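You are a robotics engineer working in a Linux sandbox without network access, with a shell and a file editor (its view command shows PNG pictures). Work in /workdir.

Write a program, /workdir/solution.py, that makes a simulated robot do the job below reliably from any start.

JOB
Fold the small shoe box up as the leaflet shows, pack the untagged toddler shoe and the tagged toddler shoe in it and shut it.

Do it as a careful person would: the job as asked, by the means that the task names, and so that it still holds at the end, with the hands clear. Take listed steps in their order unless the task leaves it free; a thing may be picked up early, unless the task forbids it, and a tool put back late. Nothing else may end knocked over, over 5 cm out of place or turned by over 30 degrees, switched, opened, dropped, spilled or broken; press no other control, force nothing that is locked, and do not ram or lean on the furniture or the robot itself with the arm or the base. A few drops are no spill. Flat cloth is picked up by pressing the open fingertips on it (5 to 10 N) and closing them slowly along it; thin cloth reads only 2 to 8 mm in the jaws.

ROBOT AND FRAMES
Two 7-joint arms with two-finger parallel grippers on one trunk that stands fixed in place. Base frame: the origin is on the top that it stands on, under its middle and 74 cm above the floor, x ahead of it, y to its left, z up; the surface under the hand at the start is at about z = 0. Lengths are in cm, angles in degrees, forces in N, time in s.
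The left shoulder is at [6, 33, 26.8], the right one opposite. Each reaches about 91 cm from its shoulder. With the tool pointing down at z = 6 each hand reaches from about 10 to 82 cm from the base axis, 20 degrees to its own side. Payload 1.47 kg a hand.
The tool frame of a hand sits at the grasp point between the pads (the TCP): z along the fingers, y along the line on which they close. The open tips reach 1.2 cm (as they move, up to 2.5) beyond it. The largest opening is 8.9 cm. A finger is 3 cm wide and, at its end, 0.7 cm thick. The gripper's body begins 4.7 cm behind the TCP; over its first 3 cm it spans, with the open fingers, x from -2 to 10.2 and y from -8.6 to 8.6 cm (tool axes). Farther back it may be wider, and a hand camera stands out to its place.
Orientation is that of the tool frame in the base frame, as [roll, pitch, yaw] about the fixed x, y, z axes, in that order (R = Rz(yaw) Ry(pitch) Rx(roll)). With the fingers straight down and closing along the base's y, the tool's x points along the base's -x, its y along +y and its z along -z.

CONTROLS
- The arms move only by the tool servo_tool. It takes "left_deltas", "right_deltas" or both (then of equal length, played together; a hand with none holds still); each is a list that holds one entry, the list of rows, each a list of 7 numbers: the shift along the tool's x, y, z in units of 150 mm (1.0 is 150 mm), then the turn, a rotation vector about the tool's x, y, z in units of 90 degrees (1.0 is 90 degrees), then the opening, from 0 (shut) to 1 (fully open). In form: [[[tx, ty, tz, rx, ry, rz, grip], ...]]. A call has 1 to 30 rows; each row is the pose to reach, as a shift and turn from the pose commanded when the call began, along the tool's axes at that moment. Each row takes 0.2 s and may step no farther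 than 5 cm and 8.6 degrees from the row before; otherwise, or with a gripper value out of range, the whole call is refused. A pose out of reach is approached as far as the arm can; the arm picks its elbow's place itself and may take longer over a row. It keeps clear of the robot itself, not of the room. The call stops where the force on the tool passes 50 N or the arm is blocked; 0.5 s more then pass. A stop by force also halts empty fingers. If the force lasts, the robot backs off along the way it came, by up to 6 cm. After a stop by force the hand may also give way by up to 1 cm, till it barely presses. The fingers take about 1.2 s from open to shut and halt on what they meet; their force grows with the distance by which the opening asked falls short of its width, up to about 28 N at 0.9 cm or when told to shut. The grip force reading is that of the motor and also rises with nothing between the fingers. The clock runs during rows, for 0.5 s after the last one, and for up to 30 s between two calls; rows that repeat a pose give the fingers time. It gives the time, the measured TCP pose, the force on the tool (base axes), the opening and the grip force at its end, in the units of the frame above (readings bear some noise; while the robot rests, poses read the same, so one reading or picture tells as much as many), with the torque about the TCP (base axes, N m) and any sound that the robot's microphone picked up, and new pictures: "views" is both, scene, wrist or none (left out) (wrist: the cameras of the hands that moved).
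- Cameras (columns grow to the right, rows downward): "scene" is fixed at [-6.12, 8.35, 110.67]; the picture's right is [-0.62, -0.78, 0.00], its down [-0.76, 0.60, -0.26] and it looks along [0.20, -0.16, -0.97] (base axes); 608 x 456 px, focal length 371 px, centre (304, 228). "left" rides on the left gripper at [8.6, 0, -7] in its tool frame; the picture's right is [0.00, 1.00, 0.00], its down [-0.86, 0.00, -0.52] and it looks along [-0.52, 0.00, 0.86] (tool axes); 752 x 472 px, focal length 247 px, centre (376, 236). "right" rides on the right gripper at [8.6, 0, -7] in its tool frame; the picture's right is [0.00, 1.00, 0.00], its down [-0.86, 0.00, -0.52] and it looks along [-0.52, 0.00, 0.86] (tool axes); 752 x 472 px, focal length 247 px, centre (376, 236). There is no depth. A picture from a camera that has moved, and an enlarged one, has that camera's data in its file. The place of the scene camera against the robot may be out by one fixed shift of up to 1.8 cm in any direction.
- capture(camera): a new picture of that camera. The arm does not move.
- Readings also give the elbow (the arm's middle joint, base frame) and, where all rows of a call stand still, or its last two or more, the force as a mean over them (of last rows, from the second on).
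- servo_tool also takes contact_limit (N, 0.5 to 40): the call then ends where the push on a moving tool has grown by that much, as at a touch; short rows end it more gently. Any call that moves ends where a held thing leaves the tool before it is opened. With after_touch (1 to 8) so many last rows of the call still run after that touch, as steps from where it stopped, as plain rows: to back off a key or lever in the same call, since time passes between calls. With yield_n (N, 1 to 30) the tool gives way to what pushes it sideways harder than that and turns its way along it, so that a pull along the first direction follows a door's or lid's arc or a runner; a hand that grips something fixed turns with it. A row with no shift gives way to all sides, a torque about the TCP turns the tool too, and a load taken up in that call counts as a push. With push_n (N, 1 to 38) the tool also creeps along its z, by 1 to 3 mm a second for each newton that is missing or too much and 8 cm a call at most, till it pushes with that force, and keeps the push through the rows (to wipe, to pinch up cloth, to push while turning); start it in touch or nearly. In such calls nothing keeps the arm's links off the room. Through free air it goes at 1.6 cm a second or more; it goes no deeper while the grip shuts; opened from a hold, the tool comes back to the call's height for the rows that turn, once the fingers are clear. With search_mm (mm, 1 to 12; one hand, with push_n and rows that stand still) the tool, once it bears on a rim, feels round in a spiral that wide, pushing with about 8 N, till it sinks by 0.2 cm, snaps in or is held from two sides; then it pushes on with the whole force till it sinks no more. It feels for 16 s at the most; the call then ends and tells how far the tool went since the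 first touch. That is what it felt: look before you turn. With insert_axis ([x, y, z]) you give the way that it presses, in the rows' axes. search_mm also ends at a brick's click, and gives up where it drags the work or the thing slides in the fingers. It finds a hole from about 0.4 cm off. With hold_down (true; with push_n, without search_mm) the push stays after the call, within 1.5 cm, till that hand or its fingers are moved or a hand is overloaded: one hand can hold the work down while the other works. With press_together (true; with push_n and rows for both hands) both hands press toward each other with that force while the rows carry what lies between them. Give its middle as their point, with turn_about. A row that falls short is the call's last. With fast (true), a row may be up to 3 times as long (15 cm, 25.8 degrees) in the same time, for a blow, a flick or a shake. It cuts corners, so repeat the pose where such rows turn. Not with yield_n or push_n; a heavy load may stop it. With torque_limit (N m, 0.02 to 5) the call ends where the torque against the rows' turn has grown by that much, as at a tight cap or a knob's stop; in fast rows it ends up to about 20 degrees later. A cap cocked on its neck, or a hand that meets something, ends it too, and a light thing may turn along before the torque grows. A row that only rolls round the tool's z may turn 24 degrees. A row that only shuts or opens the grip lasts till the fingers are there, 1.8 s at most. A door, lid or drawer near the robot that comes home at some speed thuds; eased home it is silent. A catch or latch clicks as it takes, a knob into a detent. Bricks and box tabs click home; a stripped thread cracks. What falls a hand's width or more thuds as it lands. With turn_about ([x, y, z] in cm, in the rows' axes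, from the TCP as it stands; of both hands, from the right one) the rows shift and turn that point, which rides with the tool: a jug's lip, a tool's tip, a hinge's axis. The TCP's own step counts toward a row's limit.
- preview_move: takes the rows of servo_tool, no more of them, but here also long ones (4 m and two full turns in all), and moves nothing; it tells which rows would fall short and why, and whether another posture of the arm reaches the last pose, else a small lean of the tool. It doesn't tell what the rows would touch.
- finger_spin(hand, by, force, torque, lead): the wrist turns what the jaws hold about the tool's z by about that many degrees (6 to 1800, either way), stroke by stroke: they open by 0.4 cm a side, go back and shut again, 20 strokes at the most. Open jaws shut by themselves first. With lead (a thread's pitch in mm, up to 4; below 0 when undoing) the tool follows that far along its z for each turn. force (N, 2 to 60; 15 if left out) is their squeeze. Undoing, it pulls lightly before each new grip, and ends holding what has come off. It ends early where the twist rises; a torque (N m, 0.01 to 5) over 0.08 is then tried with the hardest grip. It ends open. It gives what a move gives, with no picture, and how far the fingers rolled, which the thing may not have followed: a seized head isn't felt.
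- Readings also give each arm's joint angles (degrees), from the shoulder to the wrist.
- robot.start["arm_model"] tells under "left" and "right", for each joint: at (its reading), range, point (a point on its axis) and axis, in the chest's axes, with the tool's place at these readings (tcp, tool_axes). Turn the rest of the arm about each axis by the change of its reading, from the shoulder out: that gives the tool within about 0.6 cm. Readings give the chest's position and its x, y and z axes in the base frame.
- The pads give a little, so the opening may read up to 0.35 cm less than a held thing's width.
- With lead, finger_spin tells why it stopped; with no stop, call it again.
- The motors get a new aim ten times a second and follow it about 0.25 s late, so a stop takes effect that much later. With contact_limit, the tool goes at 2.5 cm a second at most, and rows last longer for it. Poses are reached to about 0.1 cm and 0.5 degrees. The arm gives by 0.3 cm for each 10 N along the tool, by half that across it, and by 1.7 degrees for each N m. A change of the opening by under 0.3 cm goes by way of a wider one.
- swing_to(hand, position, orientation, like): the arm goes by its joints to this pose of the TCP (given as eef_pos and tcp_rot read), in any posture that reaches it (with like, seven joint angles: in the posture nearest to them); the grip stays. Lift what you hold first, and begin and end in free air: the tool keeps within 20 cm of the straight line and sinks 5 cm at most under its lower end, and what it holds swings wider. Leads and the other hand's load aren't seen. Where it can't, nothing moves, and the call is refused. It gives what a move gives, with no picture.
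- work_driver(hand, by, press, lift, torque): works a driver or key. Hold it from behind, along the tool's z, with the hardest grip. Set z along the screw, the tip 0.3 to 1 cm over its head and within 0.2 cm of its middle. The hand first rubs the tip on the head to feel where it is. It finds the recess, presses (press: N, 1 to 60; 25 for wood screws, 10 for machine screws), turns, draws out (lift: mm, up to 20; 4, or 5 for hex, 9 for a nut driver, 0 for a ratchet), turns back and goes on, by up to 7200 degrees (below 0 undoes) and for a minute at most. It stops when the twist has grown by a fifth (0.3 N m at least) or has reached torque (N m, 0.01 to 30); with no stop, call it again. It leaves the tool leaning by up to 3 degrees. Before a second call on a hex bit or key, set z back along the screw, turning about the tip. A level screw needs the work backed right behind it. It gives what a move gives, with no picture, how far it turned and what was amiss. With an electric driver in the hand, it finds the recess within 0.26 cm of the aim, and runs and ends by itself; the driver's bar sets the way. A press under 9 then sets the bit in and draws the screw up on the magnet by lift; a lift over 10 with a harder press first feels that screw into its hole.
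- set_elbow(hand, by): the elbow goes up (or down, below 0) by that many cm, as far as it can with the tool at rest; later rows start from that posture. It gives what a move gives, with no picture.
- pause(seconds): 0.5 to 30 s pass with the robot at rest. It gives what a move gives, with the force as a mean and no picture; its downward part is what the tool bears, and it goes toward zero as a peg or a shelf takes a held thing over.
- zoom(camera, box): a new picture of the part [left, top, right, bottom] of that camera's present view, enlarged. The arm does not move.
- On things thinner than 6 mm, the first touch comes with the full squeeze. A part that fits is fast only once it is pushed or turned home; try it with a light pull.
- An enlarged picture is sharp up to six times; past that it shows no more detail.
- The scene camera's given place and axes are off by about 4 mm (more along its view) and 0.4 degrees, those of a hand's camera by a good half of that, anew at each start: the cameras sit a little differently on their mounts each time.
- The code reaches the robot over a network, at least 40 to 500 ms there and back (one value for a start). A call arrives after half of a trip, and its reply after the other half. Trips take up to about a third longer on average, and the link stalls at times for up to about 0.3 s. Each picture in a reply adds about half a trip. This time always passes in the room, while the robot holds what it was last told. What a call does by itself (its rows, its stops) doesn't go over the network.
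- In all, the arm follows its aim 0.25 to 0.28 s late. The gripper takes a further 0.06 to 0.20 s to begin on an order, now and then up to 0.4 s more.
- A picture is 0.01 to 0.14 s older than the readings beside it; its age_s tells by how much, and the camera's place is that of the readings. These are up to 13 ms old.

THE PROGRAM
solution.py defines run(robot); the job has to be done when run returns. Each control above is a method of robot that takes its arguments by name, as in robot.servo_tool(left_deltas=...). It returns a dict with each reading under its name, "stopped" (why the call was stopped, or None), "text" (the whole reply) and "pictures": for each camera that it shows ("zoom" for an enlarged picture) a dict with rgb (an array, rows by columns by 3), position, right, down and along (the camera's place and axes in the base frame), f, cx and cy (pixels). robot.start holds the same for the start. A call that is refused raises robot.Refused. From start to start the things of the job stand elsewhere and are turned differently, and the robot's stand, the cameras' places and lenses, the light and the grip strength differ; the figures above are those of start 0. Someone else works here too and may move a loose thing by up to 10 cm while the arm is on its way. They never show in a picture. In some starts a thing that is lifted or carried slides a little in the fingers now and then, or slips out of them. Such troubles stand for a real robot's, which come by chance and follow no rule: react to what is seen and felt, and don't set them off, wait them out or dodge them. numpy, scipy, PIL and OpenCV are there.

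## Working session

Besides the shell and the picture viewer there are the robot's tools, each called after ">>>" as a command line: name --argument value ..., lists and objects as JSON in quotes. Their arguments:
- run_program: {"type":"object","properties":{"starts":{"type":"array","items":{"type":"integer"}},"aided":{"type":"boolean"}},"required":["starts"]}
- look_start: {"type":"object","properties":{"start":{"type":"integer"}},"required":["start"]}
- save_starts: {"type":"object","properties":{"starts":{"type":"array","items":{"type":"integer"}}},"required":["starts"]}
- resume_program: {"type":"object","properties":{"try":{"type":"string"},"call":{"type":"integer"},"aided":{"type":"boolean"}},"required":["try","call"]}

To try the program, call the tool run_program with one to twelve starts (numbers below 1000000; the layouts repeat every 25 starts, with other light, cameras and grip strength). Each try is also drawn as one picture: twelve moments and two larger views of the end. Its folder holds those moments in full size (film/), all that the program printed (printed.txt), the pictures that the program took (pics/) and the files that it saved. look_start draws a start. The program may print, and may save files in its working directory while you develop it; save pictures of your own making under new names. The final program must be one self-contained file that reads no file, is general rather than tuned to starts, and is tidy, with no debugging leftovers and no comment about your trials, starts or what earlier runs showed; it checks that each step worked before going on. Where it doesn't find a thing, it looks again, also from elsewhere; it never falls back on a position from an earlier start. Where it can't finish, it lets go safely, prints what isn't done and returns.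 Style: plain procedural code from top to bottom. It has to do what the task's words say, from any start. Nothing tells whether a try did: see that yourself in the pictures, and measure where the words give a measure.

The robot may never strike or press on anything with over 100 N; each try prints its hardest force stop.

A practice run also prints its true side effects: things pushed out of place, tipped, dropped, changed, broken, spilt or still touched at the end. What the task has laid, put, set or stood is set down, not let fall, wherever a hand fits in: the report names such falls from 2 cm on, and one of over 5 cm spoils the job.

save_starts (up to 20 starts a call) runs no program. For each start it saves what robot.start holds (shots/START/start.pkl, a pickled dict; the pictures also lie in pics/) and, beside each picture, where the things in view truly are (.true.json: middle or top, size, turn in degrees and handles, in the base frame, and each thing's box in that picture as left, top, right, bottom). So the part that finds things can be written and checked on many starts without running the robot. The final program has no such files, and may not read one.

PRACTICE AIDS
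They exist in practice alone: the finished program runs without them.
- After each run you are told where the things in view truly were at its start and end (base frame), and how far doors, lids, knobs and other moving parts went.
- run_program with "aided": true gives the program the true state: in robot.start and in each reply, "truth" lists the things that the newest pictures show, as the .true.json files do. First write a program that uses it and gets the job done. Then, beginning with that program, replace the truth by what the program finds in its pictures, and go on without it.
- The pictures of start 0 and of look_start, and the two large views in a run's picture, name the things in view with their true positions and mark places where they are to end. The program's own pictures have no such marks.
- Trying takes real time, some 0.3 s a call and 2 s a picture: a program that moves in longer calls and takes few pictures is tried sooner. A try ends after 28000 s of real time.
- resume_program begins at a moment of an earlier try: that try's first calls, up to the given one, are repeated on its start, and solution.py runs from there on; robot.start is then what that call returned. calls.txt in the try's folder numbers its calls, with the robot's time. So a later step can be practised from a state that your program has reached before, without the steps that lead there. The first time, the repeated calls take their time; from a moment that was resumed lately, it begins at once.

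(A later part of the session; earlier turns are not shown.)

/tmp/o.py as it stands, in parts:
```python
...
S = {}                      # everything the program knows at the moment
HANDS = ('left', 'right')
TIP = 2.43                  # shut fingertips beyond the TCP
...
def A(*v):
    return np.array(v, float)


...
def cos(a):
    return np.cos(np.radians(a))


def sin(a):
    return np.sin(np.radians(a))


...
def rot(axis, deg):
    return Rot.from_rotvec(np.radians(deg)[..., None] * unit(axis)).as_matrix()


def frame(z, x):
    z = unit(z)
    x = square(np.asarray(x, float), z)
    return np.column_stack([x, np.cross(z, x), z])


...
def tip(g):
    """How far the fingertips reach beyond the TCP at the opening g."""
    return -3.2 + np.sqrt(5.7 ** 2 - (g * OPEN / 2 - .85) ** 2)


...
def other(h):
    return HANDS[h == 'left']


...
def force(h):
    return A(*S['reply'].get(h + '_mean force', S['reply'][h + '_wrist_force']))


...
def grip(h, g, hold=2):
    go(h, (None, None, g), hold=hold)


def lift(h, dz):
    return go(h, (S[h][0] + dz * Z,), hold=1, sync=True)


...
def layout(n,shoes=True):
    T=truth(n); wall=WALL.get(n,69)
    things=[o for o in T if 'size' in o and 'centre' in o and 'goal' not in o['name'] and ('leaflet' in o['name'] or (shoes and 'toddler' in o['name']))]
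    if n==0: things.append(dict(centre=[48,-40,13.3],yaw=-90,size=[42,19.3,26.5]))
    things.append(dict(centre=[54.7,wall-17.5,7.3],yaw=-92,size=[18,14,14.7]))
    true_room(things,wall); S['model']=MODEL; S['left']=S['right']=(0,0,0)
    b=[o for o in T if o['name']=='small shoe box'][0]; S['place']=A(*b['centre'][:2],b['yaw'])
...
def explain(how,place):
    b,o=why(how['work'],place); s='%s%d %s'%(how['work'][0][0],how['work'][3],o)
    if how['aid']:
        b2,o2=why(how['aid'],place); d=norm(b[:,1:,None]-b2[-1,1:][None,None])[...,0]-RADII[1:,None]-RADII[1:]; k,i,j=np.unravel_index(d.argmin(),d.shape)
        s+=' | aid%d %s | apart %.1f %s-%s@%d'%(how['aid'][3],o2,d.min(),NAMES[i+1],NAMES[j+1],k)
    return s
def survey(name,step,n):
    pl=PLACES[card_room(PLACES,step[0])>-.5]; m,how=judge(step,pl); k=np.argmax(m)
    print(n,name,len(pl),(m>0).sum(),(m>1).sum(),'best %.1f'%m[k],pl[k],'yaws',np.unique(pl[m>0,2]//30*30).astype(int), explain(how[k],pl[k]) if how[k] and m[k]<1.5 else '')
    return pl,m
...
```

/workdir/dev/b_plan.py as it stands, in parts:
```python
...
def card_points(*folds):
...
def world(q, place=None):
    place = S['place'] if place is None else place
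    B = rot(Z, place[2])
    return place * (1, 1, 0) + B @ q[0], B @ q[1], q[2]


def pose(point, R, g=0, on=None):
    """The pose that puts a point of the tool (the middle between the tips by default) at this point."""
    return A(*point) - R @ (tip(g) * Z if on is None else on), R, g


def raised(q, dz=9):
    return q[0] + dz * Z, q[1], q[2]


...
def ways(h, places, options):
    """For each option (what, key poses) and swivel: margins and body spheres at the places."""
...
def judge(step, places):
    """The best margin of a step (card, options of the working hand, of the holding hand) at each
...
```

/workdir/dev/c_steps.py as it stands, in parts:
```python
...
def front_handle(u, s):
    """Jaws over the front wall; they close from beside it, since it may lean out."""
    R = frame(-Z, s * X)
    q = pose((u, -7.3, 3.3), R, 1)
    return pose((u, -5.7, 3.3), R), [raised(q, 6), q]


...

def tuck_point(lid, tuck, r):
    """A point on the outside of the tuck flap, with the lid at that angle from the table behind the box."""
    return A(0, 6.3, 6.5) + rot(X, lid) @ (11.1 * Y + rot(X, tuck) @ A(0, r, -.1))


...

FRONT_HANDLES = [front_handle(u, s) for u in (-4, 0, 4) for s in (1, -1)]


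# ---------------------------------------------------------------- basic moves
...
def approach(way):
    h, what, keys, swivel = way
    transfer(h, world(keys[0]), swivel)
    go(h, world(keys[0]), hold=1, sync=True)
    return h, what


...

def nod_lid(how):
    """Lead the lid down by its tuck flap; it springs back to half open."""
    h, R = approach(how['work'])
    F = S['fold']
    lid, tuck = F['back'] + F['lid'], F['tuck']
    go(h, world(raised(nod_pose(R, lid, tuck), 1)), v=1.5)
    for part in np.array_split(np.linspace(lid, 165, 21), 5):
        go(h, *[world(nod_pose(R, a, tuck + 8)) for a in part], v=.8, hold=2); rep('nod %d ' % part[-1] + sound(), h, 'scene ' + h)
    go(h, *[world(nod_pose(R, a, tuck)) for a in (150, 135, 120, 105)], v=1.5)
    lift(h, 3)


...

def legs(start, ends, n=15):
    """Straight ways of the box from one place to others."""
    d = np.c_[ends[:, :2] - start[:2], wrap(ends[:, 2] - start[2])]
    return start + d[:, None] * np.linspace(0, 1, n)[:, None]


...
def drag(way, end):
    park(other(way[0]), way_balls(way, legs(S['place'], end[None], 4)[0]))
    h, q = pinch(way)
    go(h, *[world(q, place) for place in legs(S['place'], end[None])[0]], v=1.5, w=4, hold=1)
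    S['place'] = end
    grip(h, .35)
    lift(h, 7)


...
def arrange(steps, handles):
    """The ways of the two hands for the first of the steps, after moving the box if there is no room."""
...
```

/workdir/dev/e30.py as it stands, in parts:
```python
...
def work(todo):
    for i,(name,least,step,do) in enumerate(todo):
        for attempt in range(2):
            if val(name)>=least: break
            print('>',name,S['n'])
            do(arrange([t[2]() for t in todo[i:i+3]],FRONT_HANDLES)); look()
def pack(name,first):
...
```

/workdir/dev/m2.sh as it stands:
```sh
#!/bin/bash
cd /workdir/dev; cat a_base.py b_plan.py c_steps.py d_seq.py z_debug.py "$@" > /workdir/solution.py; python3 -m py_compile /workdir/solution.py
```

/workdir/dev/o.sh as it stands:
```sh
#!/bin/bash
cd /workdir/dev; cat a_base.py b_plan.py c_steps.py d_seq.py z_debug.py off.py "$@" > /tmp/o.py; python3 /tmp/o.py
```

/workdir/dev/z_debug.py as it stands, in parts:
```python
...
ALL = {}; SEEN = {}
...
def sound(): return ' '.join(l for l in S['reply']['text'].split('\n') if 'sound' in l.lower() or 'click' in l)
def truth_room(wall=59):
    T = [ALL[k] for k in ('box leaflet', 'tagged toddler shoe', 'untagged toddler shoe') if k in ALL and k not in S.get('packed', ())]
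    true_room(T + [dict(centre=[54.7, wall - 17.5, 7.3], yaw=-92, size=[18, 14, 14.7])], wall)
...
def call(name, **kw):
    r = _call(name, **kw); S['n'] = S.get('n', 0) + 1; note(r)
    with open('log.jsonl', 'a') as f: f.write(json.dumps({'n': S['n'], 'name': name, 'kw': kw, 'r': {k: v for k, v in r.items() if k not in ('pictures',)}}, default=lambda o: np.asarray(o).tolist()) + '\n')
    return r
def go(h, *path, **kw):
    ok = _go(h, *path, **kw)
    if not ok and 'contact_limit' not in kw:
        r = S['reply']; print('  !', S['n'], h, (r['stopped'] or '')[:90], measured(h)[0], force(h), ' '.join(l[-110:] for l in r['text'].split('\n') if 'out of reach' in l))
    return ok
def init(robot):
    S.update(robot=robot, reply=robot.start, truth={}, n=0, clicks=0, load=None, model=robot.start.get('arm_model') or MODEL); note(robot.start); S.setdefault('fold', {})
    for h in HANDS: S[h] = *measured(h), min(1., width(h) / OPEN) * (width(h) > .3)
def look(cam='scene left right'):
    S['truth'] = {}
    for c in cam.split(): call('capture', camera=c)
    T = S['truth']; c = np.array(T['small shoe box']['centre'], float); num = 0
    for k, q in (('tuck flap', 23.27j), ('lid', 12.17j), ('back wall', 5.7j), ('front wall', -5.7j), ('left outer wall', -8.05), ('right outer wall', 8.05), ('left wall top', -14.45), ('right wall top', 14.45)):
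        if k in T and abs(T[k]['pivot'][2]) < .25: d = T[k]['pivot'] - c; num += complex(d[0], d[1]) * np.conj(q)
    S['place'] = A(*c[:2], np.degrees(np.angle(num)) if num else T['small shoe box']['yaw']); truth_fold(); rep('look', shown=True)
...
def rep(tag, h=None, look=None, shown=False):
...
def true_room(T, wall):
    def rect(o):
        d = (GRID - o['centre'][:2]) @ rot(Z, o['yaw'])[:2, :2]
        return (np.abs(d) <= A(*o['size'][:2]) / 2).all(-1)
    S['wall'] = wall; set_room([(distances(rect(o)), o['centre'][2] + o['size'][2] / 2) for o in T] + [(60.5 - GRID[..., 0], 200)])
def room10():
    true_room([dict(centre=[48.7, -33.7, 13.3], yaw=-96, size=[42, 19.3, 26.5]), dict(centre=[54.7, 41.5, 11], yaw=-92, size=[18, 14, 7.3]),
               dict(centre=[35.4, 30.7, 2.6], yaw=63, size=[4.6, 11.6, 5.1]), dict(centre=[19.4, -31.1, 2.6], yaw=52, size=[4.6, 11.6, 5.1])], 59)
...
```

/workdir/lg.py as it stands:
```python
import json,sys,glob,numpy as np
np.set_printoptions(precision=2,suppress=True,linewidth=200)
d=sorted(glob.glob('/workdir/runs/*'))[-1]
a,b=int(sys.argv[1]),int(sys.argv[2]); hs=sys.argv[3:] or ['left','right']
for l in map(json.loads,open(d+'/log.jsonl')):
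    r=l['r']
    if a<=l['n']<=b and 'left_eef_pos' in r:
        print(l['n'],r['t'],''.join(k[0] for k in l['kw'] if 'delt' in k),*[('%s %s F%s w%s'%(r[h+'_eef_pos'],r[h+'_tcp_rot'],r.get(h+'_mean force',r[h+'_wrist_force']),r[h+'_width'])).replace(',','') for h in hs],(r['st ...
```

>>> resume_program --try "041_start10" --call 386 --aided true

```text
start 10: the program ran to its end; ended at 881 s after 117 calls; force stops 0; side effects: baby box lid is still touched; picture: runs/052_start10/film.png
truly, at the start (base frame, cm): small shoe box middle [17.3, 7.3, 0.1], turned -100.0 degrees; untagged toddler shoe middle [35.4, 30.7, 2.6], turned 63.0 degrees; small shoe box inside top [17.7, 7.3, 0.2], turned -100.0 degrees; tagged toddler shoe middle [19.4, -31.1, 2.6], turned 52.0 degrees; small shoe box tuck flap middle [43.0, 2.8, 0.1], turned to -0.0 degrees (shut 90.0, open 0.0); small shoe box right lid wing middle [33.1, -5.3, 0.1], turned to 0.0 degrees (shut 90.0, open 0.0); small shoe box lid middle [34.7, 4.3, 0.1], turned to -0.0 degrees (shut 90.0, open 0.0); box leaflet middle [48.7, -33.7, 13.3], turned -96.0 degrees; small shoe box right back ear middle [24.1, -4.4, 0.1], turned to 0.0 degrees (shut 90.0, open 0.0); small shoe box left lid wing middle [36.5, 13.7, 0.1], turned to 0.0 degrees (shut 90.0, open 0.0); packed blue carton middle [54.7, 41.5, 11.0], turned -92.0 degrees; small shoe box back wall middle [26.1, 5.8, 0.1], turned to -0.0 degrees (shut 90.0, open 0.0); small shoe box left back ear middle [27.7, 16.0, 0.1], turned to 0.0 degrees (shut 90.0, open 0.0); packed blue carton middle [54.5, 42.0, 3.7], turned -87.0 degrees; small shoe box left inner wall middle [20.5, 25.2, 0.1], turned to 0.0 degrees (shut 90.0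, open 0.0); small shoe box right outer wall middle [15.3, -3.8, 0.1], turned to -0.0 degrees (shut 90.0, open 0.0)
truly, at the end (base frame, cm): small shoe box middle [34.1, 13.9, 0.1], turned 180.0 degrees; untagged toddler shoe middle [35.4, 30.7, 2.6], turned 63.0 degrees; small shoe box inside top [34.1, 13.5, 0.2], turned 180.0 degrees; tagged toddler shoe middle [19.4, -31.1, 2.6], turned 52.0 degrees; small shoe box back wall middle [34.1, 5.0, 0.1], turned to -0.1 degrees (shut 90.0, open 0.0); small shoe box lid middle [34.1, -3.7, 0.1], turned to 0.1 degrees (shut 90.0, open 0.0); small shoe box tuck flap middle [34.1, -8.8, 3.0], turned to 99.3 degrees (shut 90.0, open 0.0); small shoe box left back ear middle [41.9, 5.2, 2.6], turned to 92.8 degrees (shut 90.0, open 0.0); small shoe box left lid wing middle [43.8, -3.9, 0.1], turned to 0.4 degrees (shut 90.0, open 0.0); small shoe box right lid wing middle [24.5, -3.9, 0.1], turned to 0.4 degrees (shut 90.0, open 0.0); small shoe box left outer wall middle [45.4, 13.9, 0.1], turned to -0.0 degrees (shut 90.0, open 0.0); small shoe box front wall middle [34.2, 19.9, 3.2], turned to 84.6 degrees (shut 90.0, open 0.0); small shoe box right inner wall middle [16.0, 14.0, 0.1], turned to -0.0 degrees (shut 90.0, open 0.0); box leaflet middle [48.7, -33.7, 13.3], turned -96.0 degrees
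truly, parts that move: small shoe box tuck flap turns from 90 (shut) to 0 (open) degrees: -0 at the start, -0 to 139 on the way, 99.3 at the end; small shoe box right lid wing turns from 90 (shut) to 0 (open) degrees: 0 at the start, 0 to 0.4 on the way, 0.4 at the end; small shoe box lid turns from 90 (shut) to 0 (open) degrees: -0 at the start, -0 to 0.2 on the way, 0.1 at the end; small shoe box right back ear turns from 90 (shut) to 0 (open) degrees: 0 at the start, 0 to 91.3 on the way, 91.2 at the end; small shoe box left lid wing turns from 90 (shut) to 0 (open) degrees: 0 at the start, 0 to 0.4 on the way, 0.4 at the end; small shoe box back wall turns from 90 (shut) to 0 (open) degrees: -0 at the start, -0.1 to 0.4 on the way, -0.1 at the end; small shoe box left back ear turns from 90 (shut) to 0 (open) degrees: 0 at the start, 0 to 92.9 on the way, 92.8 at the end; small shoe box left inner wall turns from 90 (shut) to 0 (open) degrees: 0 at the start, 0 to 0 on the way, -0 at the end
 3 look fw=85 lbe=93 lfe=89 rbe=91 rfe=90 box[35.0, 13.9, 0.1] -170.0
route -99.0 > 0.7 [array([  34.,   14., -180.])]
 15 look box[34.0, 14.0, 0.1] -180.0
margin [0.71] ('right', 0) ('left', 0)
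 41 45 p[ 0.01 27.79 3.01] F[ 0.2 -0.2 0. ] w0.01 tf=99
 45 rest p[-0.02 31.23 0.17] F[ 0.4 0.1 -0.6] w0.01 
 50 top 70 2 p[ 0.05 26.27 4. ] F[0.1 0.1 0.1] w0.01 
 54  rest box[34.1, 14.0, 0.1] 180.0
 58 top 90 2 p[ 0.07 24.68 4.24] F[ 0.2 -0.3 0.1] w0.01 
 62  rest 
 67 top 90 16 p[-0.03 24.77 4.25] F[-0.1 0.3 -0.3] w0.01 
 71  rest 
 75 top 105 2 p[ 0.03 23.69 4.12] F[-0.5 0.  0.1] w0.01 tf=107
 79  rest tf=99
 84 top 105 16 p[-0.01 23.56 4.15] F[-0.1 0.1 0.1] w0.01 tf=108
 88  rest tf=99
 92 top 120 2 p[ 0.01 22.63 3.71] F[0.1 0.5 0.2] w0.01 tf=122
 96  rest tf=99
101 top 120 16 p[ 0.01 22.63 3.64] F[-0.2 0.7 -0.5] w0.01 tf=123
105  rest tf=99
110 top 135 16 p[ 0.06 21.68 2.93] F[0.2 0.3 0.6] w0.01 tf=139
114  rest tf=99
```

```bash
cd /workdir; python3 lg.py 26 42 right | cut -c1-150; python3 - <<'E'
import json
for l in map(json.loads,open('/workdir/runs/052_start10/log.jsonl')):
    for o in l['r'].get('truth',[]) or []:
        if 'tuck' in o['name'] and l['n']<45: print(l['n'],l['name'],l['kw'].get('camera'),o['now'],o['centre'])
E
ls runs/052_start10/pics | grep png | head -12 | tr '\n' ' '
```

```text
26 767.3  [29.32 -26.0 28.42] [169.8 2.4 -24.5] F[0.4 0.4 -0.4] w0.01 
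27 769.0  [27.58 -20.46 22.16] [-177.3 1.2 -66.3] F[-0.6 0.4 -0.4] w0.01 
28 770.4  [34.04 -17.69 12.4] [179.7 0.1 -89.7] F[-0.7 -0.2 0.4] w0.01 
29 771.4 r [33.86 -17.64 12.41] [-179.8 -0.3 -90.2] F[-0.9 0.3 1.0] w0.01 
30 772.9 r [34.16 -17.81 3.12] [-180.0 0.2 -90.3] F[0.2 0.0 0.2] w0.01 
31 774.5 r [33.96 -17.33 2.59] [-180.0 0.3 -89.8] F[-0.2 -0.3 0.2] w0.01 
32 778.3 r [33.94 -16.33 2.81] [-179.7 -0.2 -89.8] F[0.07 -0.07 0.19] w0.01 
33 779.9 r [34.02 -16.95 2.44] [-179.7 -0.2 -89.8] F[-0.3 0.4 0.6] w0.01 
34 783.6 r [33.98 -16.0 2.86] [-179.7 -0.2 -89.8] F[-0.17 0.23 0.2] w0.01 
35 785.2 r [33.93 -16.6 2.49] [-179.7 -0.2 -89.8] F[0.4 -0.1 0.1] w0.01 
36 788.8 r [34.01 -15.6 2.8] [-179.7 -0.2 -89.8] F[-0.4 0.08 0.07] w0.01 
37 790.5 r [34.05 -16.26 2.44] [-179.7 -0.2 -89.8] F[0.4 0.2 -0.5] w0.01 
38 794.1 r [34.0 -15.38 2.91] [-179.7 -0.2 -89.8] F[0.05 0.1 -0.09] w0.01 
39 795.7 r [34.02 -15.92 2.47] [-179.7 -0.2 -89.8] F[0.3 0.3 -0.3] w0.01 
40 796.9 l [34.02 -15.93 2.48] [-179.7 -0.2 -89.8] F[-0.28 0.11 -0.22] w0.01 
41 801.8 r [33.98 -13.78 5.45] [-179.7 -0.2 -89.8] F[-0.22 0.17 0.02] w0.01 
18 swing_to None 99.0 [34.0, -8.8, 3.0]
19 swing_to None 99.0 [34.0, -8.8, 3.0]
20 servo_tool None 99.0 [34.0, -8.8, 3.0]
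21 servo_tool None 99.0 [34.0, -8.8, 3.0]
22 servo_tool None 99.0 [34.0, -8.8, 3.0]
23 servo_tool None 99.0 [34.0, -8.8, 3.0]
24 servo_tool None 99.0 [34.0, -8.8, 3.0]
25 servo_tool None 99.0 [34.0, -8.8, 3.0]
26 swing_to None 99.0 [34.0, -8.8, 3.0]
27 swing_to None 99.0 [34.0, -8.8, 3.0]
28 swing_to None 99.0 [34.0, -8.8, 3.0]
29 servo_tool None 99.0 [34.0, -8.8, 3.0]
30 servo_tool None 99.0 [34.0, -8.8, 3.0]
31 servo_tool None 99.0 [34.1, -8.8, 3.0]
32 servo_tool None 99.0 [34.1, -8.8, 3.0]
33 servo_tool None 99.0 [34.1, -8.8, 3.0]
34 servo_tool None 99.0 [34.1, -8.8, 3.0]
35 servo_tool None 99.0 [34.1, -8.8, 3.0]
36 servo_tool None 99.0 [34.1, -8.8, 3.0]
37 servo_tool None 99.0 [34.1, -8.8, 3.0]
38 servo_tool None 99.0 [34.1, -8.8, 3.0]
39 servo_tool None 99.0 [34.1, -8.8, 3.0]
40 servo_tool None 99.0 [34.1, -8.8, 3.0]
41 servo_tool None 98.9 [34.1, -8.8, 3.0]
42 capture scene 98.9 [34.1, -8.8, 3.0]
43 capture left 98.9 [34.1, -8.8, 3.0]
44 capture right 98.9 [34.1, -8.8, 3.0]
437_right.png 438_scene.png 439_left.png 440_right.png 450_scene.png 451_left.png 452_right.png 480_scene.png 481_left.png 482_right.png 484_scene.png 485_left.png 
```

```bash
cd /workdir/dev
python3 - <<'E'
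e=open('e30.py').read()
e=e.replace("do(arrange([t[2]() for t in todo[i:i+3]],FRONT_HANDLES)); look()","do(arrange([t[2]() for t in todo[i:i+3]],FRONT_HANDLES)); S['fold'].setdefault(name,least+10); look()")
open('e30.py','w').write(e)
E
./m2.sh e30.py
```

```text
(no output)
```

>>> resume_program --try "023_start10" --call 46 --aided true

```text
start 10: the program ran to its end; ended at 1277 s after 684 calls; force stops 3, the hardest at 58 N; side effects: baby box flap is still touched; picture: runs/053_start10/film.png
truly, at the start (base frame, cm): small shoe box middle [17.3, 7.3, 0.1], turned -100.0 degrees; untagged toddler shoe middle [35.4, 30.7, 2.6], turned 63.0 degrees; small shoe box inside top [17.7, 7.3, 0.2], turned -100.0 degrees; tagged toddler shoe middle [19.4, -31.1, 2.6], turned 52.0 degrees; small shoe box tuck flap middle [43.0, 2.8, 0.1], turned to -0.0 degrees (shut 90.0, open 0.0); small shoe box right lid wing middle [33.1, -5.3, 0.1], turned to 0.0 degrees (shut 90.0, open 0.0); small shoe box lid middle [34.7, 4.3, 0.1], turned to -0.0 degrees (shut 90.0, open 0.0); box leaflet middle [48.7, -33.7, 13.3], turned -96.0 degrees; small shoe box right back ear middle [24.1, -4.4, 0.1], turned to 0.0 degrees (shut 90.0, open 0.0); small shoe box left lid wing middle [36.5, 13.7, 0.1], turned to 0.0 degrees (shut 90.0, open 0.0); packed blue carton middle [54.7, 41.5, 11.0], turned -92.0 degrees; small shoe box back wall middle [26.1, 5.8, 0.1], turned to -0.0 degrees (shut 90.0, open 0.0); small shoe box left back ear middle [27.7, 16.0, 0.1], turned to 0.0 degrees (shut 90.0, open 0.0); packed blue carton middle [54.5, 42.0, 3.7], turned -87.0 degrees; small shoe box left inner wall middle [20.5, 25.2, 0.1], turned to 0.0 degrees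 (shut 90.0, open 0.0); small shoe box right outer wall middle [15.3, -3.8, 0.1], turned to -0.0 degrees (shut 90.0, open 0.0)
truly, at the end (base frame, cm): small shoe box middle [42.0, 5.0, 0.1], turned 64.0 degrees; untagged toddler shoe middle [39.0, 6.9, 2.8], turned 159.0 degrees; small shoe box inside top [41.6, 5.2, 0.2], turned 64.0 degrees; tagged toddler shoe middle [43.2, 5.4, 2.8], turned -22.0 degrees; small shoe box tuck flap middle [33.6, 9.1, 19.1], turned to 52.4 degrees (shut 90.0, open 0.0); small shoe box lid middle [34.7, 8.5, 11.5], turned to -26.8 degrees (shut 90.0, open 0.0); small shoe box right lid wing middle [39.9, 14.7, 12.7], turned to 77.0 degrees (shut 90.0, open 0.0); small shoe box left lid wing middle [33.3, 0.8, 12.7], turned to 82.3 degrees (shut 90.0, open 0.0); small shoe box right wall top middle [45.4, 12.1, 6.5], turned to 85.7 degrees (shut 90.0, open 0.0); small shoe box back wall middle [36.9, 7.5, 3.3], turned to 90.6 degrees (shut 90.0, open 0.0); small shoe box left wall top middle [38.6, -2.1, 6.5], turned to 86.7 degrees (shut 90.0, open 0.0); small shoe box right inner wall middle [45.2, 11.9, 3.4], turned to 93.6 degrees (shut 90.0, open 0.0); small shoe box right outer wall middle [45.5, 12.3, 3.3], turned to 89.6 degrees (shut 90.0, open 0.0); small shoe box right front ear middle [48.2, 10.8, 3.1], turned to 89.5 degrees (shut 90.0, open 0.0); small shoe box left inner wall middle [38.7, -1.8, 3.4], turned to 92.7 degrees (shut 90.0, open 0.0); small shoe box left outer wall middle [38.5, -2.3, 3.3], turned to 89.6 degrees (shut 90.0, open 0.0)
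truly, parts that move: small shoe box tuck flap turns from 90 (shut) to 0 (open) degrees: -0 at the start, -0 to 139.6 on the way, 52.4 at the end; small shoe box right lid wing turns from 90 (shut) to 0 (open) degrees: 0 at the start, 0 to 167.5 on the way, 77 at the end; small shoe box lid turns from 90 (shut) to 0 (open) degrees: -0 at the start, -26.9 to 6.7 on the way, -26.8 at the end; small shoe box right back ear turns from 90 (shut) to 0 (open) degrees: 0 at the start, 0 to 158.3 on the way, 89.5 at the end; small shoe box left lid wing turns from 90 (shut) to 0 (open) degrees: 0 at the start, -0.1 to 168 on the way, 82.3 at the end; small shoe box back wall turns from 90 (shut) to 0 (open) degrees: -0 at the start, -0.2 to 91.2 on the way, 90.6 at the end; small shoe box left back ear turns from 90 (shut) to 0 (open) degrees: 0 at the start, 0 to 163.9 on the way, 89.5 at the end; small shoe box left inner wall turns from 90 (shut) to 0 (open) degrees: 0 at the start, -0.1 to 156.2 on the way, 92.7 at the end
w=86 lid=-8 box[34.4, 11.6, 0.1] 65.0
581 look llw=82 lid=-6 box[34.4, 11.4, 0.1] 64.0
[ 0.32 -2.29  2.8 ] -86.37215848981397 0
margin [3.] ('right', 0)
588 nod 95 p[ 0.05 2.29 18.86] F[0.4 0.2 0.4] w3.62 lid=0 tf=84
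591 nod 113 p[-0.02 -1.04 16.79] F[-0.3 0.  0.3] w3.62 lid=6 tf=99
594 nod 130 p[ 0.03 -3.83 14.61] F[0.4 0. 0.3] w3.62 lid=0 tf=75
597 nod 147 p[ 0.1 -5.86 11.59] F[ 0.2 0. -0.1] w3.62 
600 nod 165 p[ 0.05 -6.8  8.17] F[ 0.3 -0. -0.1] w3.62 
607 look 
margin [1.78] ('left', -30) ('right', 0)
  ! 621 left  [34.94 11.17 23.46] [ 0.8 -0.2  0.3] oached as far as the arm can: row 3 (row 3: the arm would meet the other arm; short by 1.0 cm and 0.0 degrees)
  ! 622 left  [34.86 11.12 23.37] [-0.1  0.  -0.5] oached as far as the arm can: row 2 (row 2: the arm would meet the other arm; short by 0.6 cm and 0.0 degrees)
622 tuck p[-0.05 -0.54 20.95] F[-0.  0.1 -0.5] w3.55 lid=-14 box[43.7, 4.3, 0.1] 63.0
  ! 626 left stopped in row 20 (left hand): the force on the tool passed its limit at 57 N (the reading [38.34  9.35 19.91] [-1.1  0.6  6.1] 
626 tuck p[-0.13 -4.45 17.48] F[0.1 1.3 6.1] w3.53 bw=91 tf=103
  ! 630 left stopped in row 8 (left hand): the force on the tool passed its limit at 57 N (the readings [39.22  8.82 20.09] [-0.8  1.   4.6] 
630 tuck p[-0.22 -5.49 17.66] F[0.6 1.2 4.6] w3.53 lid=-10 tf=99
  ! 634 left stopped in row 8 (left hand): the force on the tool passed its limit at 58 N (the readings [40.02  8.38 20.07] [0.3 0.7 4.1] 
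634 tuck p[-0.27 -6.42 17.64] F[0.8 0. 4.1] w3.53 tf=103
638 tuck p[ 0.02 -5.68 7.58] F[-0.1 -0.5 0.6] w3.49 lid=-23 rlw=84 tf=97 box[43.2, 4.6, 1.7] 64.0
642 tuck p[ 0.01 -5.92 6.81] F[-0.3 0.1 -0.2] w3.49 tf=106
646 free p[-0.01 -7.75 7.05] F[-0.4 0.  0.3] w3.49 lid=-26 box[43.0, 5.0, 0.4] 67.0
650 over p[ 0.06 -3.14 13.97] F[ 0.3 -0.3 0.3] w3.49 riw=94 tf=68 box[43.0, 5.0, 0.8] 67.0
654 press p[-0.08 -3.13 9.81] F[ 0.2 -0.2 0.6] w3.49 tf=111 box[42.5, 5.0, 1.5] 67.0
657 press p[-0.07 -3.15 7.82] F[ 0.5 -0.4 1. ] w3.49 lid=-24 rlw=72 tf=130 box[42.3, 5.1, 1.7] 66.0
660 press p[ 0.04 -3.1  7.14] F[-0.3 -0.3 1.7] w3.49 lid=-19 rlw=68 tf=136 box[42.1, 5.2, 2.0] 67.0
663 press p[ 0.01 -3.13 6.73] F[ 0.4 -0.5 1.8] w3.49 lid=-14 tf=140
666 press p[-0.05 -3.24 6.44] F[-0. -0.7 0.4] w3.49 lid=-16 tf=105 box[42.0, 5.3, 2.3] 67.0
669 press p[-0.02 -3.17 6.25] F[-0.5 -0.5 1.9] w3.49 lid=-14 tf=107
672 press p[-0.02 -3.18 6.09] F[ 0.1 -0.9 1.3] w3.49 tf=108
680 look lid=-27 rlw=77 tf=52 box[42.0, 5.0, 0.1] 64.0
684 look
```

```bash
cd /workdir; grep -n "" runs/053_start10/printed.txt | grep -v "^[0-9]*:>" | sed -n '1,62p' | cut -c1-200; python3 lg.py 607 622 | cut -c1-220
```

```text
1: 3 look box[23.6, 8.3, 0.1] -97.0
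3:margin [0.62] ('right', 30) ('left', 0)
4: 34 look fw=83 box[24.3, 8.2, 0.1] -97.0
6:route -99.0 > 1.5 [array([  30.,    4., -100.])]
7: 49 look box[30.0, 4.0, 0.1] -100.0
8:margin [1.88] ('right', -30) ('left', 30)
9: 68 look rfe=90
11:route -1.9 > 1.1 [array([  18.,   10., -110.]), array([ 28.,   6., 120.])]
12: 83 look box[18.1, 10.1, 0.1] -110.0
13:route -99.0 > 2.0 [array([ 20.,   8., 100.])]
14: 97 look box[19.9, 8.0, 0.1] 100.0
15:margin [2.25] ('right', 0) ('left', 30)
16:121 look lfe=90
18:route -99.0 > 2.0 [array([ 30.,  14., 170.])]
19:136 look box[30.0, 13.9, 0.1] 170.0
20:margin [2.01] ('right', 0) ('left', 0)
21:160 look rbe=91
23:margin [2.25] ('left', -30) ('right', 0)
24:188 look lbe=94
26:margin [0.71] ('right', 0) ('left', 0)
27:217 look tf=74
29:route -0.4 > 2.0 [array([  28.,   14., -170.])]
30:229 look box[28.0, 14.0, 0.1] -170.0
31:margin [2.13] ('right', 0) ('left', -30)
32:257 look rlw=96
34:margin [1.06] ('left', 0) ('right', 0)
35:286 look llw=97 rlw=90
37:route 0.2 > 2.0 [array([  36.,   14., -170.])]
38:300 look box[36.1, 14.2, 0.1] -170.0
39:margin [1.83] ('right', 30) ('left', 0)
40:331 look riw=86 rwt=5 box[36.5, 14.2, 0.1] -170.0
42:margin [2.4] ('right', 0) ('left', 0)
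43:357 look riw=41 row=40 rwt=3
45:route -99.0 > 1.1 [array([ 36.,  12., 120.])]
46:370 look box[36.0, 12.0, 0.1] 120.0
47:margin [1.81] ('left', 0) ('right', 0)
48:389 down p[-7.82 3.92 6.31] F[-1.1 2.9 11.5] w0.01 bw=87 fw=90 lbe=96 llw=140 lid=-16 box[36.4, 12.1, 0.1] 122.0
49:409 pressed -0.4 clicks 2 p[7.73 1.76 1.12] F[ 7.3 10.4 31.4] w0.73 bw=84 fw=84 llw=137 lid=-14 riw=92 rlw=95 row=90 rwt=88
50:418 look lbe=92 llw=97 lid=-5 tf=60 box[34.6, 12.2, 0.1] 114.0
52:route -6.3 > 2.0 [array([34., 12., 70.])]
53:433 look fw=90 box[33.9, 12.0, 0.1] 70.0
54:margin [3.] ('right', 0) ('left', 0)
55:463 look liw=90 lwt=2
57:margin [3.] ('right', 0) ('left', 0)
58:489 look liw=44 low=39 lwt=0
60:route 0.5 > 0.5 [array([34., 12., 70.])]
61:margin [0.46] ('right', 0) ('left', 0)
62:511 pressed -0.4 clicks 2 p[-7.85 1.76 1.29] F[-11.4  2.3 26.4] w0.70 lbe=90 liw=92 llw=94 low=90 lwt=87 box[34.3, 11.9, 0.1] 70.0
63:521 look llw=91 rwt=86
64:pick margin 3.0
65:margin [3.] ('left', 0)
66:left [-0.  0. -1.] [1. 0. 0.]
67:held 3.01
68:weight [-0.5   0.92 -0.04] 3.01
69:540 in p[2.53 2.19 3.79] F[1.3 1.3 5. ] w3.01
70:540 set p[2.53 2.19 3.79] F[1.3 1.3 5. ] w3.01 
71:543 open p[2.54 2.19 3.85] F[ 0.1 0.1 -0.2] w3.77 
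72:550 look 
73:[-0.01  3.2   2.8 ] 86.314085344457 0
74:pick margin 0.3921022328313164
75:margin [3.] ('right', 0)
76:right [-0.31  0.   -0.95] [ 0.95  0.   -0.31]
608 1195.5  [40.02 32.97 37.98] [-180.0 0.0 0.0] F[-0.4 0.4 0.3] w3.77 [14.76 -0.13 38.04] [179.9 -0.2 75.1] F[0.6 0.0 1.0] w3.62 
609 1197.0 r [40.02 32.98 37.98] [-180.0 -0.1 0.0] F[-0.18 -0.13 -0.13] w3.77 [14.79 -0.11 38.04] [179.9 -0.2 75.0] F[-0.1 0.03 0.04] w6.22 
610 1199.4  [40.02 32.99 37.98] [-180.0 -0.1 0.0] F[-0.2 -0.4 -0.4] w3.77 [39.6 6.76 41.46] [134.6 -9.2 76.3] F[0.6 0.0 -0.3] w6.22 
611 1201.6  [40.02 32.96 37.98] [-180.0 0.0 0.0] F[-0.2 -0.8 -0.4] w3.77 [42.9 -11.54 68.96] [113.9 2.1 105.4] F[0.2 0.1 0.0] w6.22 
612 1204.2  [40.02 33.0 37.99] [-180.0 -0.1 0.0] F[-0.6 0.4 -0.4] w3.77 [25.22 15.89 14.72] [-180.0 14.9 154.5] F[-0.4 1.0 0.0] w6.22 
613 1206.0 r [40.01 33.0 37.99] [-180.0 -0.1 0.0] F[-0.7 -0.8 0.9] w3.77 [25.02 15.78 14.5] [-180.0 15.0 154.5] F[0.3 0.1 -0.5] w6.22 
614 1207.7 r [40.01 33.0 37.99] [-180.0 -0.1 0.0] F[0.2 0.5 -0.8] w3.77 [25.97 15.43 5.6] [-180.0 15.0 154.5] F[0.7 0.1 0.8] w6.22 
615 1209.3 r [40.01 33.0 37.99] [-180.0 -0.1 0.0] F[-0.2 -0.4 -0.3] w3.77 [26.93 14.96 5.54] [-180.0 14.9 154.5] F[0.4 -1.2 -0.2] w6.22 
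616 1210.6 l [40.01 33.0 37.98] [-180.0 0.0 0.0] F[0.12 -0.17 -0.2] w3.55 [26.91 14.96 5.54] [-180.0 15.0 154.5] F[0.13 0.0 -0.27] w6.22 
617 1212.3  [41.77 27.43 35.55] [179.2 -2.5 -6.9] F[1.0 -0.3 0.1] w3.55 [26.91 14.96 5.54] [-180.0 14.9 154.5] F[-0.5 0.2 -0.1] w6.22 
618 1213.8  [42.44 19.16 30.56] [178.9 -2.1 -15.5] F[-0.1 0.5 0.2] w3.55 [26.91 14.96 5.54] [-180.0 14.9 154.5] F[0.3 -0.7 -1.2] w6.22 
619 1215.3  [39.32 9.05 23.38] [179.9 0.1 -25.5] F[-0.4 0.3 0.3] w3.55 [26.91 14.95 5.54] [-180.0 14.9 154.5] F[0.7 0.0 -0.2] w6.22 
620 1216.5 l [39.44 9.07 23.49] [-180.0 0.2 -25.5] F[-0.3 0.6 0.3] w3.55 [26.91 14.97 5.54] [-180.0 15.0 154.5] F[0.6 0.0 0.3] w6.22 
621 1217.7 l [34.94 11.17 23.46] [-179.9 -0.2 -25.6] F[0.8 -0.2 0.3] w3.55 [26.91 14.97 5.54] [-180.0 15.0 154.5] F[0.1 0.0 0.4] w6.22 
622 1218.8 l [34.86 11.12 23.37] [-179.9 -0.1 -25.6] F[-0.1 0.0 -0.5] w3.55 [26.91 14.96 5.54] [-180.0 15.0 154.5] F[-0.4 -0.5 0.0] w6.22 
```

```bash
cd /workdir/dev
python3 - <<'E'
c=open('c_steps.py').read()
i=c.index('def tuck_point'); j=c.index('FRONT_HANDLES =')
c=c[:i]+'''def lid_point(a, along, down=0):
    """A point fixed to the lid, which stands at a from the table behind the box."""
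    return A(0, 6.2, 6.5) + rot(X, a) @ A(0, along, down)


def comb_pose(point, lean, x, edge):
    """Half open jaws leaning back by lean, with the rear (edge 1) or the front edge of their tips at a point."""
    return pose(point, frame((0, -sin(lean), -cos(lean)), x * Y), .5, A(1.5 * edge * x, 0, tip(.5)))


def lid_pose(x, a, lean=15, r=5.5, clear=0):
    return comb_pose(lid_point(a, r, -.1 - clear), lean, x, -1)


def lid_options():
    return [(x, [raised(q, 9), q, lid_pose(x, 110), lid_pose(x, 156)]) for x in (1, -1) for q in [comb_pose(A(0, 13.5, 11), 15, x, -1)]]


def guide_pose(x, v, z):
    return comb_pose(A(0, v, z), -25, x, 1)


def guide_options():
    return [(x, [guide_pose(x, *k) for k in ((-9, 14), (-9.5, 5.3), (-6.3, 14), (-4.4, 8.2))]) for x in (1, -1)]


def wing_pose(s, R, u):
    return pose(lid_point(S['fold']['back'] + S['fold']['lid'], 6.6, 4) + s * u * X, R, 0, A(-1.5 * np.sign(R[2, 0]) * -1, 0, TIP))


def wing_options(s):
    return [(R, [raised(wing_pose(s, R, 12), 5), wing_pose(s, R, 11), wing_pose(s, R, 5.5)])
            for x in (X, -X) for R in [frame((-s * sin(35), 0, -cos(35)), x)]]


'''.replace("A(-1.5 * np.sign(R[2, 0]) * -1, 0, TIP)","A(1.5 * np.sign(R[2, 0]), 0, TIP)")+c[j:]
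i=c.index('def nod_lid'); j=c.index('def legs')
c=c[:i]+'''def push_wing(how, s):
    h, R = approach(how['work'])
    go(h, world(wing_pose(s, R, 11)), v=2, hold=1)
    go(h, world(wing_pose(s, R, 5.3)), v=.6, hold=3); rep('wing', h, 'scene left right')
    go(h, world(wing_pose(s, R, 11)), world(how['work'][2][0]), v=1.5, hold=1)


def shut_lid(how):
    """One hand drives the lid. The other first keeps the box from sliding, then guides the tuck flap in."""
    g, y = approach(how['aid'])
    C = 'scene left right'
    go(g, world(guide_pose(y, -8, 5.3)), v=2)
    go(g, world(guide_pose(y, -6.1, 5.3)), v=.4, hold=1)
    h, x = approach(how['work'])
    go(h, world(how['work'][2][1]), v=2, hold=1)
    go(h, *[world(lid_pose(x, a)) for a in range(70, 101, 10)], v=.6, hold=5); rep('100', h, C)
    go(h, *[world(lid_pose(x, a)) for a in range(110, 131, 10)], v=.4, hold=5); rep('130', h, C)
    go(g, *[world(guide_pose(y, *k)) for k in ((-10, 5.3), (-12, 11), (-11, 15.5))], v=1.5)
    go(h, world(lid_pose(x, 143)), v=.3, hold=5); rep('143', h, C)
    go(g, world(guide_pose(y, -6.8, 14.5)), v=1.5)
    go(g, *[world(guide_pose(y, *k)) for k in ((-6.4, 11.3), (-5.3, 9.9), (-4, 9.2))], v=.4, hold=5); rep('bent', g, C)
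    go(h, world(lid_pose(x, 148)), v=.2, hold=2); rep('148', h, C)
    go(g, world(guide_pose(y, -4.4, 8.4)), v=.3, hold=2); rep('low', g, C)
    go(h, world(lid_pose(x, 157)), v=.2, hold=2); rep('157 ' + sound(), h, C)
    go(g, world(guide_pose(y, -7, 8.6)), v=.5); rep('free', h, C)
    go(g, world(guide_pose(y, -14, 14)), v=2, hold=1)
    for a in (165, 172, 177, 180, 183, 186):
        go(h, world(lid_pose(x, a, 0, 7)), v=.3, w=4, hold=3); rep('%d ' % a + sound(), h, 'scene ' + h)
        if force(h)[2] > 7:
            break
    go(h, (S[h][0] + 3 * Z,), v=.4)
    lift(h, 7)


'''+c[j:]
open('c_steps.py','w').write(c)
E
cat > e32.py <<'E'
def run(robot):
    init(robot); S['packed']=('tagged toddler shoe','untagged toddler shoe'); truth_room(); F=S['fold']; room10(); look()
    for k in S['packed']: print(ALL.get(k,{}).get('centre'))
    true_room([dict(centre=[48.7, -33.7, 13.3], yaw=-96, size=[42, 19.3, 26.5]), dict(centre=[54.7, 41.5, 11], yaw=-92, size=[18, 14, 7.3])],59)
    if F.get(('top',-1),0)<70 or F.get(('top',1),0)<70: print('bad state'); return
    T=(card_points(F),lid_options(),guide_options())
    for s in (1,-1):
        if F['wing',s]<91: push_wing(arrange([(card_points(F),wing_options(s),[]),T],FRONT_HANDLES),s); look()
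    shut_lid(arrange([T],FRONT_HANDLES)); look(); call('pause',seconds=10); look()
E
cat > t7.py <<'E'
layout(10,False); S['fold']=F={'front':88,'back':84,'lid':-10,'tuck':70,**{(k,s):90 for s in (1,-1) for k in ('outer','top','inner','wing','front ear','back ear')}}
T=(card_points(F),lid_options(),guide_options())
survey('shut',T,10)
for s in (1,-1): survey('wing',(card_points(F),wing_options(s),[]),10)
m,how=judge(T,A((34.4,11.4,64))); print(m,explain(how[0],A(34.4,11.4,64)))
for R,k in wing_options(1): q=k[2]; print(q[0]+q[1]@A(1.5,0,TIP),q[0]+q[1]@A(-1.5,0,TIP))
for x in (1,-1):
  for q in (guide_pose(x,-4.4,8.2),lid_pose(x,156)): print(q[0]+q[1]@A(1.5,0,tip(.5)),q[0]+q[1]@A(-1.5,0,tip(.5)))
E
./o.sh t7.py; ./m2.sh e32.py; grep -n "" ../runs/053_start10/calls.txt | sed -n '622,630p' | cut -c1-100
```

```text
10 shut 14696 2151 1451 best 3.0 [  30.   -4. -180.] yaws [-180 -150 -120  -90  -60  -30    0   30   60   90  120  150] 
10 wing 14696 6544 5724 best 3.0 [ 16. -20. -60.] yaws [-180 -150 -120  -90  -60  -30    0   30   60   90  120  150] 
10 wing 14696 6467 5658 best 3.0 [  16.  -20. -130.] yaws [-180 -150 -120  -90  -60  -30    0   30   60   90  120  150] 
622:622 1160.2 s capture
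623:623 1161.7 s servo_tool
624:624 1164.1 s servo_tool
625:625 1164.2 s capture
626:626 1164.4 s capture
627:627 1164.7 s capture
628:628 1166.1 s servo_tool
629:629 1167.9 s swing_to
630:630 1169.2 s swing_toTraceback (most recent call last):
  File "/tmp/o.py", line 1000, in <module>
    m,how=judge(T,A((34.4,11.4,64))); print(m,explain(how[0],A(34.4,11.4,64)))
                                              ~~~~~~~^^^^^^^^^^^^^^^^^^^^^^^^
  File "/tmp/o.py", line 987, in explain
    b,o=why(how['work'],place); s='%s%d %s'%(how['work'][0][0],how['work'][3],o)
            ~~~^^^^^^^^
TypeError: 'NoneType' object is not subscriptable
```

```bash
cd /workdir/dev; cat > t7.py <<'E'
layout(10,False); S['fold']=F={'front':88,'back':84,'lid':-10,'tuck':70,**{(k,s):90 for s in (1,-1) for k in ('outer','top','inner','wing','front ear','back ear')}}
T=(card_points(F),lid_options(),guide_options())
pl=A(34.4,11.4,64)
for h in HANDS:
  for m,b,w in ways(h,pl[None],T[1]):
    for m2,b2,w2 in ways(other(h),pl[None],T[2]):
      if w[3]==0==w2[3]: print(w[1],w2[1],m,m2,explain(dict(work=w,aid=w2),pl))
pl,m=survey('shut',T,10)
print([(y,(m[pl[:,2]==y]>.5).sum()) for y in range(-180,180,20)])
E
./o.sh t7.py
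```

```text
1 1 [-7.89] [1.7] l0 ['loose-elbow@0 -4.0', 'room-elbow@0 -4.0', 'D 11.0 19.9', 'wall'] | aid0 ['loose-flange@0 1.7', 'room-flange@0 1.7'] | apart -1.0 block-cam@3
1 -1 [-7.89] [1.7] l0 ['loose-elbow@0 -4.0', 'room-elbow@0 -4.0', 'D 11.0 19.9', 'wall'] | aid0 ['loose-flange@0 1.7', 'room-flange@0 1.7'] | apart 4.4 block-block@3
-1 1 [-7.89] [1.7] l0 ['loose-elbow@0 -4.0', 'room-elbow@0 -4.0', 'D 11.0 19.9', 'wall'] | aid0 ['loose-flange@0 1.7', 'room-flange@0 1.7'] | apart -3.2 cam-cam@3
-1 -1 [-7.89] [1.7] l0 ['loose-elbow@0 -4.0', 'room-elbow@0 -4.0', 'D 11.0 19.9', 'wall'] | aid0 ['loose-flange@0 1.7', 'room-flange@0 1.7'] | apart -1.0 cam-block@3
1 1 [-5.5] [-0.89] r0 ['obase-cam@0 1.7', 'osh-cam@0 -5.5'] | aid0 ['loose-flange@0 1.7', 'room-flange@0 1.7', 'roll 174'] | apart -4.2 flange-elbow@0
1 -1 [-5.5] [1.7] r0 ['obase-cam@0 1.7', 'osh-cam@0 -5.5'] | aid0 ['loose-flange@0 1.7', 'room-flange@0 1.7'] | apart -4.2 flange-elbow@0
-1 1 [-3.37] [-0.89] r0 ['osh-flange@1 -3.4'] | aid0 ['loose-flange@0 1.7', 'room-flange@0 1.7', 'roll 174'] | apart -4.2 flange-elbow@0
-1 -1 [-3.37] [1.7] r0 ['osh-flange@1 -3.4'] | aid0 ['loose-flange@0 1.7', 'room-flange@0 1.7'] | apart -4.2 flange-elbow@0
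10 shut 14696 2151 1451 best 3.0 [  30.   -4. -180.] yaws [-180 -150 -120  -90  -60  -30    0   30   60   90  120  150] 
[(-180, np.int64(113)), (-160, np.int64(47)), (-140, np.int64(6)), (-120, np.int64(1)), (-100, np.int64(7)), (-80, np.int64(16)), (-60, np.int64(38)), (-40, np.int64(48)), (-20, np.int64(95)), (0, np.int64(110)), (20, np.int64(62)), (40, np.int64(10)), (60, np.int64(0)), (80, np.int64(14)), (100, np.int64(30)), (120, np.int64(55)), (140, np.int64(72)), (160, np.int64(118))]
```

```bash
cd /workdir/dev; python3 - <<'E'
c=open('c_steps.py').read()
c=c.replace("FRONT_HANDLES = [front_handle(u, s) for u in (-4, 0, 4) for s in (1, -1)]","""FRONT_HANDLES = [front_handle(u, s) for u in (-4, 0, 4) for s in (1, -1)]
RIM_HANDLES = [(pose((u, -5.7, 5), R), [raised(q, 8), q]) for u in (-3.5, 3.5) for x in (X, -X)
               for R in [frame((0, sin(10), -cos(10)), x)] for q in [pose((u, -6.1, 5), R, .26)]]""")
c=c.replace("    S['place'] = end\n    grip(h, .35)\n","    S['place'] = end\n    grip(h, min(.35, way[2][1][2]))\n")
open('c_steps.py','w').write(c)
E
sed -i 's/FRONT_HANDLES/RIM_HANDLES/g' e32.py; ./m2.sh e32.py
```

```text
(no output)
```

>>> resume_program --try "053_start10" --call 627 --aided true

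```text
start 10: the program ran to its end; ended at 1160 s after 3 calls; force stops 1, the hardest at 65 N; side effects: none; picture: runs/054_start10/film.png
truly, at the start (base frame, cm): small shoe box middle [17.3, 7.3, 0.1], turned -100.0 degrees; untagged toddler shoe middle [35.4, 30.7, 2.6], turned 63.0 degrees; small shoe box inside top [17.7, 7.3, 0.2], turned -100.0 degrees; tagged toddler shoe middle [19.4, -31.1, 2.6], turned 52.0 degrees; small shoe box tuck flap middle [43.0, 2.8, 0.1], turned to -0.0 degrees (shut 90.0, open 0.0); small shoe box right lid wing middle [33.1, -5.3, 0.1], turned to 0.0 degrees (shut 90.0, open 0.0); small shoe box lid middle [34.7, 4.3, 0.1], turned to -0.0 degrees (shut 90.0, open 0.0); box leaflet middle [48.7, -33.7, 13.3], turned -96.0 degrees; small shoe box right back ear middle [24.1, -4.4, 0.1], turned to 0.0 degrees (shut 90.0, open 0.0); small shoe box left lid wing middle [36.5, 13.7, 0.1], turned to 0.0 degrees (shut 90.0, open 0.0); packed blue carton middle [54.7, 41.5, 11.0], turned -92.0 degrees; small shoe box back wall middle [26.1, 5.8, 0.1], turned to -0.0 degrees (shut 90.0, open 0.0); small shoe box left back ear middle [27.7, 16.0, 0.1], turned to 0.0 degrees (shut 90.0, open 0.0); packed blue carton middle [54.5, 42.0, 3.7], turned -87.0 degrees; small shoe box left inner wall middle [20.5, 25.2, 0.1], turned to 0.0 degrees (shut 90.0, open 0.0); small shoe box right outer wall middle [15.3, -3.8, 0.1], turned to -0.0 degrees (shut 90.0, open 0.0)
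truly, at the end (base frame, cm): small shoe box middle [34.5, 12.0, 0.1], turned 63.0 degrees; untagged toddler shoe middle [31.6, 13.4, 2.8], turned 150.0 degrees; small shoe box inside top [34.1, 12.2, 0.2], turned 63.0 degrees; tagged toddler shoe middle [36.3, 11.0, 2.8], turned -20.0 degrees; small shoe box tuck flap middle [29.1, 14.8, 19.3], turned to 60.7 degrees (shut 90.0, open 0.0); small shoe box left lid wing middle [26.6, 7.6, 12.5], turned to 82.3 degrees (shut 90.0, open 0.0); small shoe box front wall middle [39.7, 9.3, 3.3], turned to 87.1 degrees (shut 90.0, open 0.0); small shoe box lid middle [28.0, 15.4, 12.0], turned to -4.7 degrees (shut 90.0, open 0.0); small shoe box right lid wing middle [33.3, 20.6, 12.5], turned to 94.7 degrees (shut 90.0, open 0.0); small shoe box left front ear middle [33.8, 3.5, 3.3], turned to 90.0 degrees (shut 90.0, open 0.0); small shoe box right wall top middle [38.1, 19.0, 6.5], turned to 92.1 degrees (shut 90.0, open 0.0); small shoe box right inner wall middle [38.0, 18.7, 3.3], turned to 87.2 degrees (shut 90.0, open 0.0); small shoe box left back ear middle [27.8, 6.7, 3.4], turned to 91.3 degrees (shut 90.0, open 0.0); small shoe box right outer wall middle [38.2, 19.2, 3.3], turned to 89.5 degrees (shut 90.0, open 0.0); small shoe box back wall middle [29.1, 14.8, 3.3], turned to 84.3 degrees (shut 90.0, open 0.0); small shoe box right back ear middle [35.0, 20.6, 3.4], turned to 89.5 degrees (shut 90.0, open 0.0)
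truly, parts that move: small shoe box tuck flap turns from 90 (shut) to 0 (open) degrees: -0 at the start, -0 to 130.2 on the way, 60.7 at the end; small shoe box right lid wing turns from 90 (shut) to 0 (open) degrees: 0 at the start, 0 to 167.5 on the way, 94.7 at the end; small shoe box lid turns from 90 (shut) to 0 (open) degrees: -0 at the start, -15.3 to 0.6 on the way, -4.7 at the end; small shoe box right back ear turns from 90 (shut) to 0 (open) degrees: 0 at the start, 0 to 158 on the way, 89.5 at the end; small shoe box left lid wing turns from 90 (shut) to 0 (open) degrees: 0 at the start, -0.1 to 168.6 on the way, 82.3 at the end; small shoe box back wall turns from 90 (shut) to 0 (open) degrees: -0 at the start, -0.4 to 86.5 on the way, 84.3 at the end; small shoe box left back ear turns from 90 (shut) to 0 (open) degrees: 0 at the start, 0 to 163.7 on the way, 91.3 at the end; small shoe box left inner wall turns from 90 (shut) to 0 (open) degrees: 0 at the start, -0.1 to 0 on the way, -0 at the end
 3 look bw=84 fw=87 lbe=91 lfe=90 llw=82 lid=-5 rbe=90 riw=87 rlw=95 row=90 rwt=92 tf=61 box[34.5, 12.0, 0.1] 63.0
[36.3, 11.0, 2.8]
[31.6, 13.4, 2.8]
bad state
```

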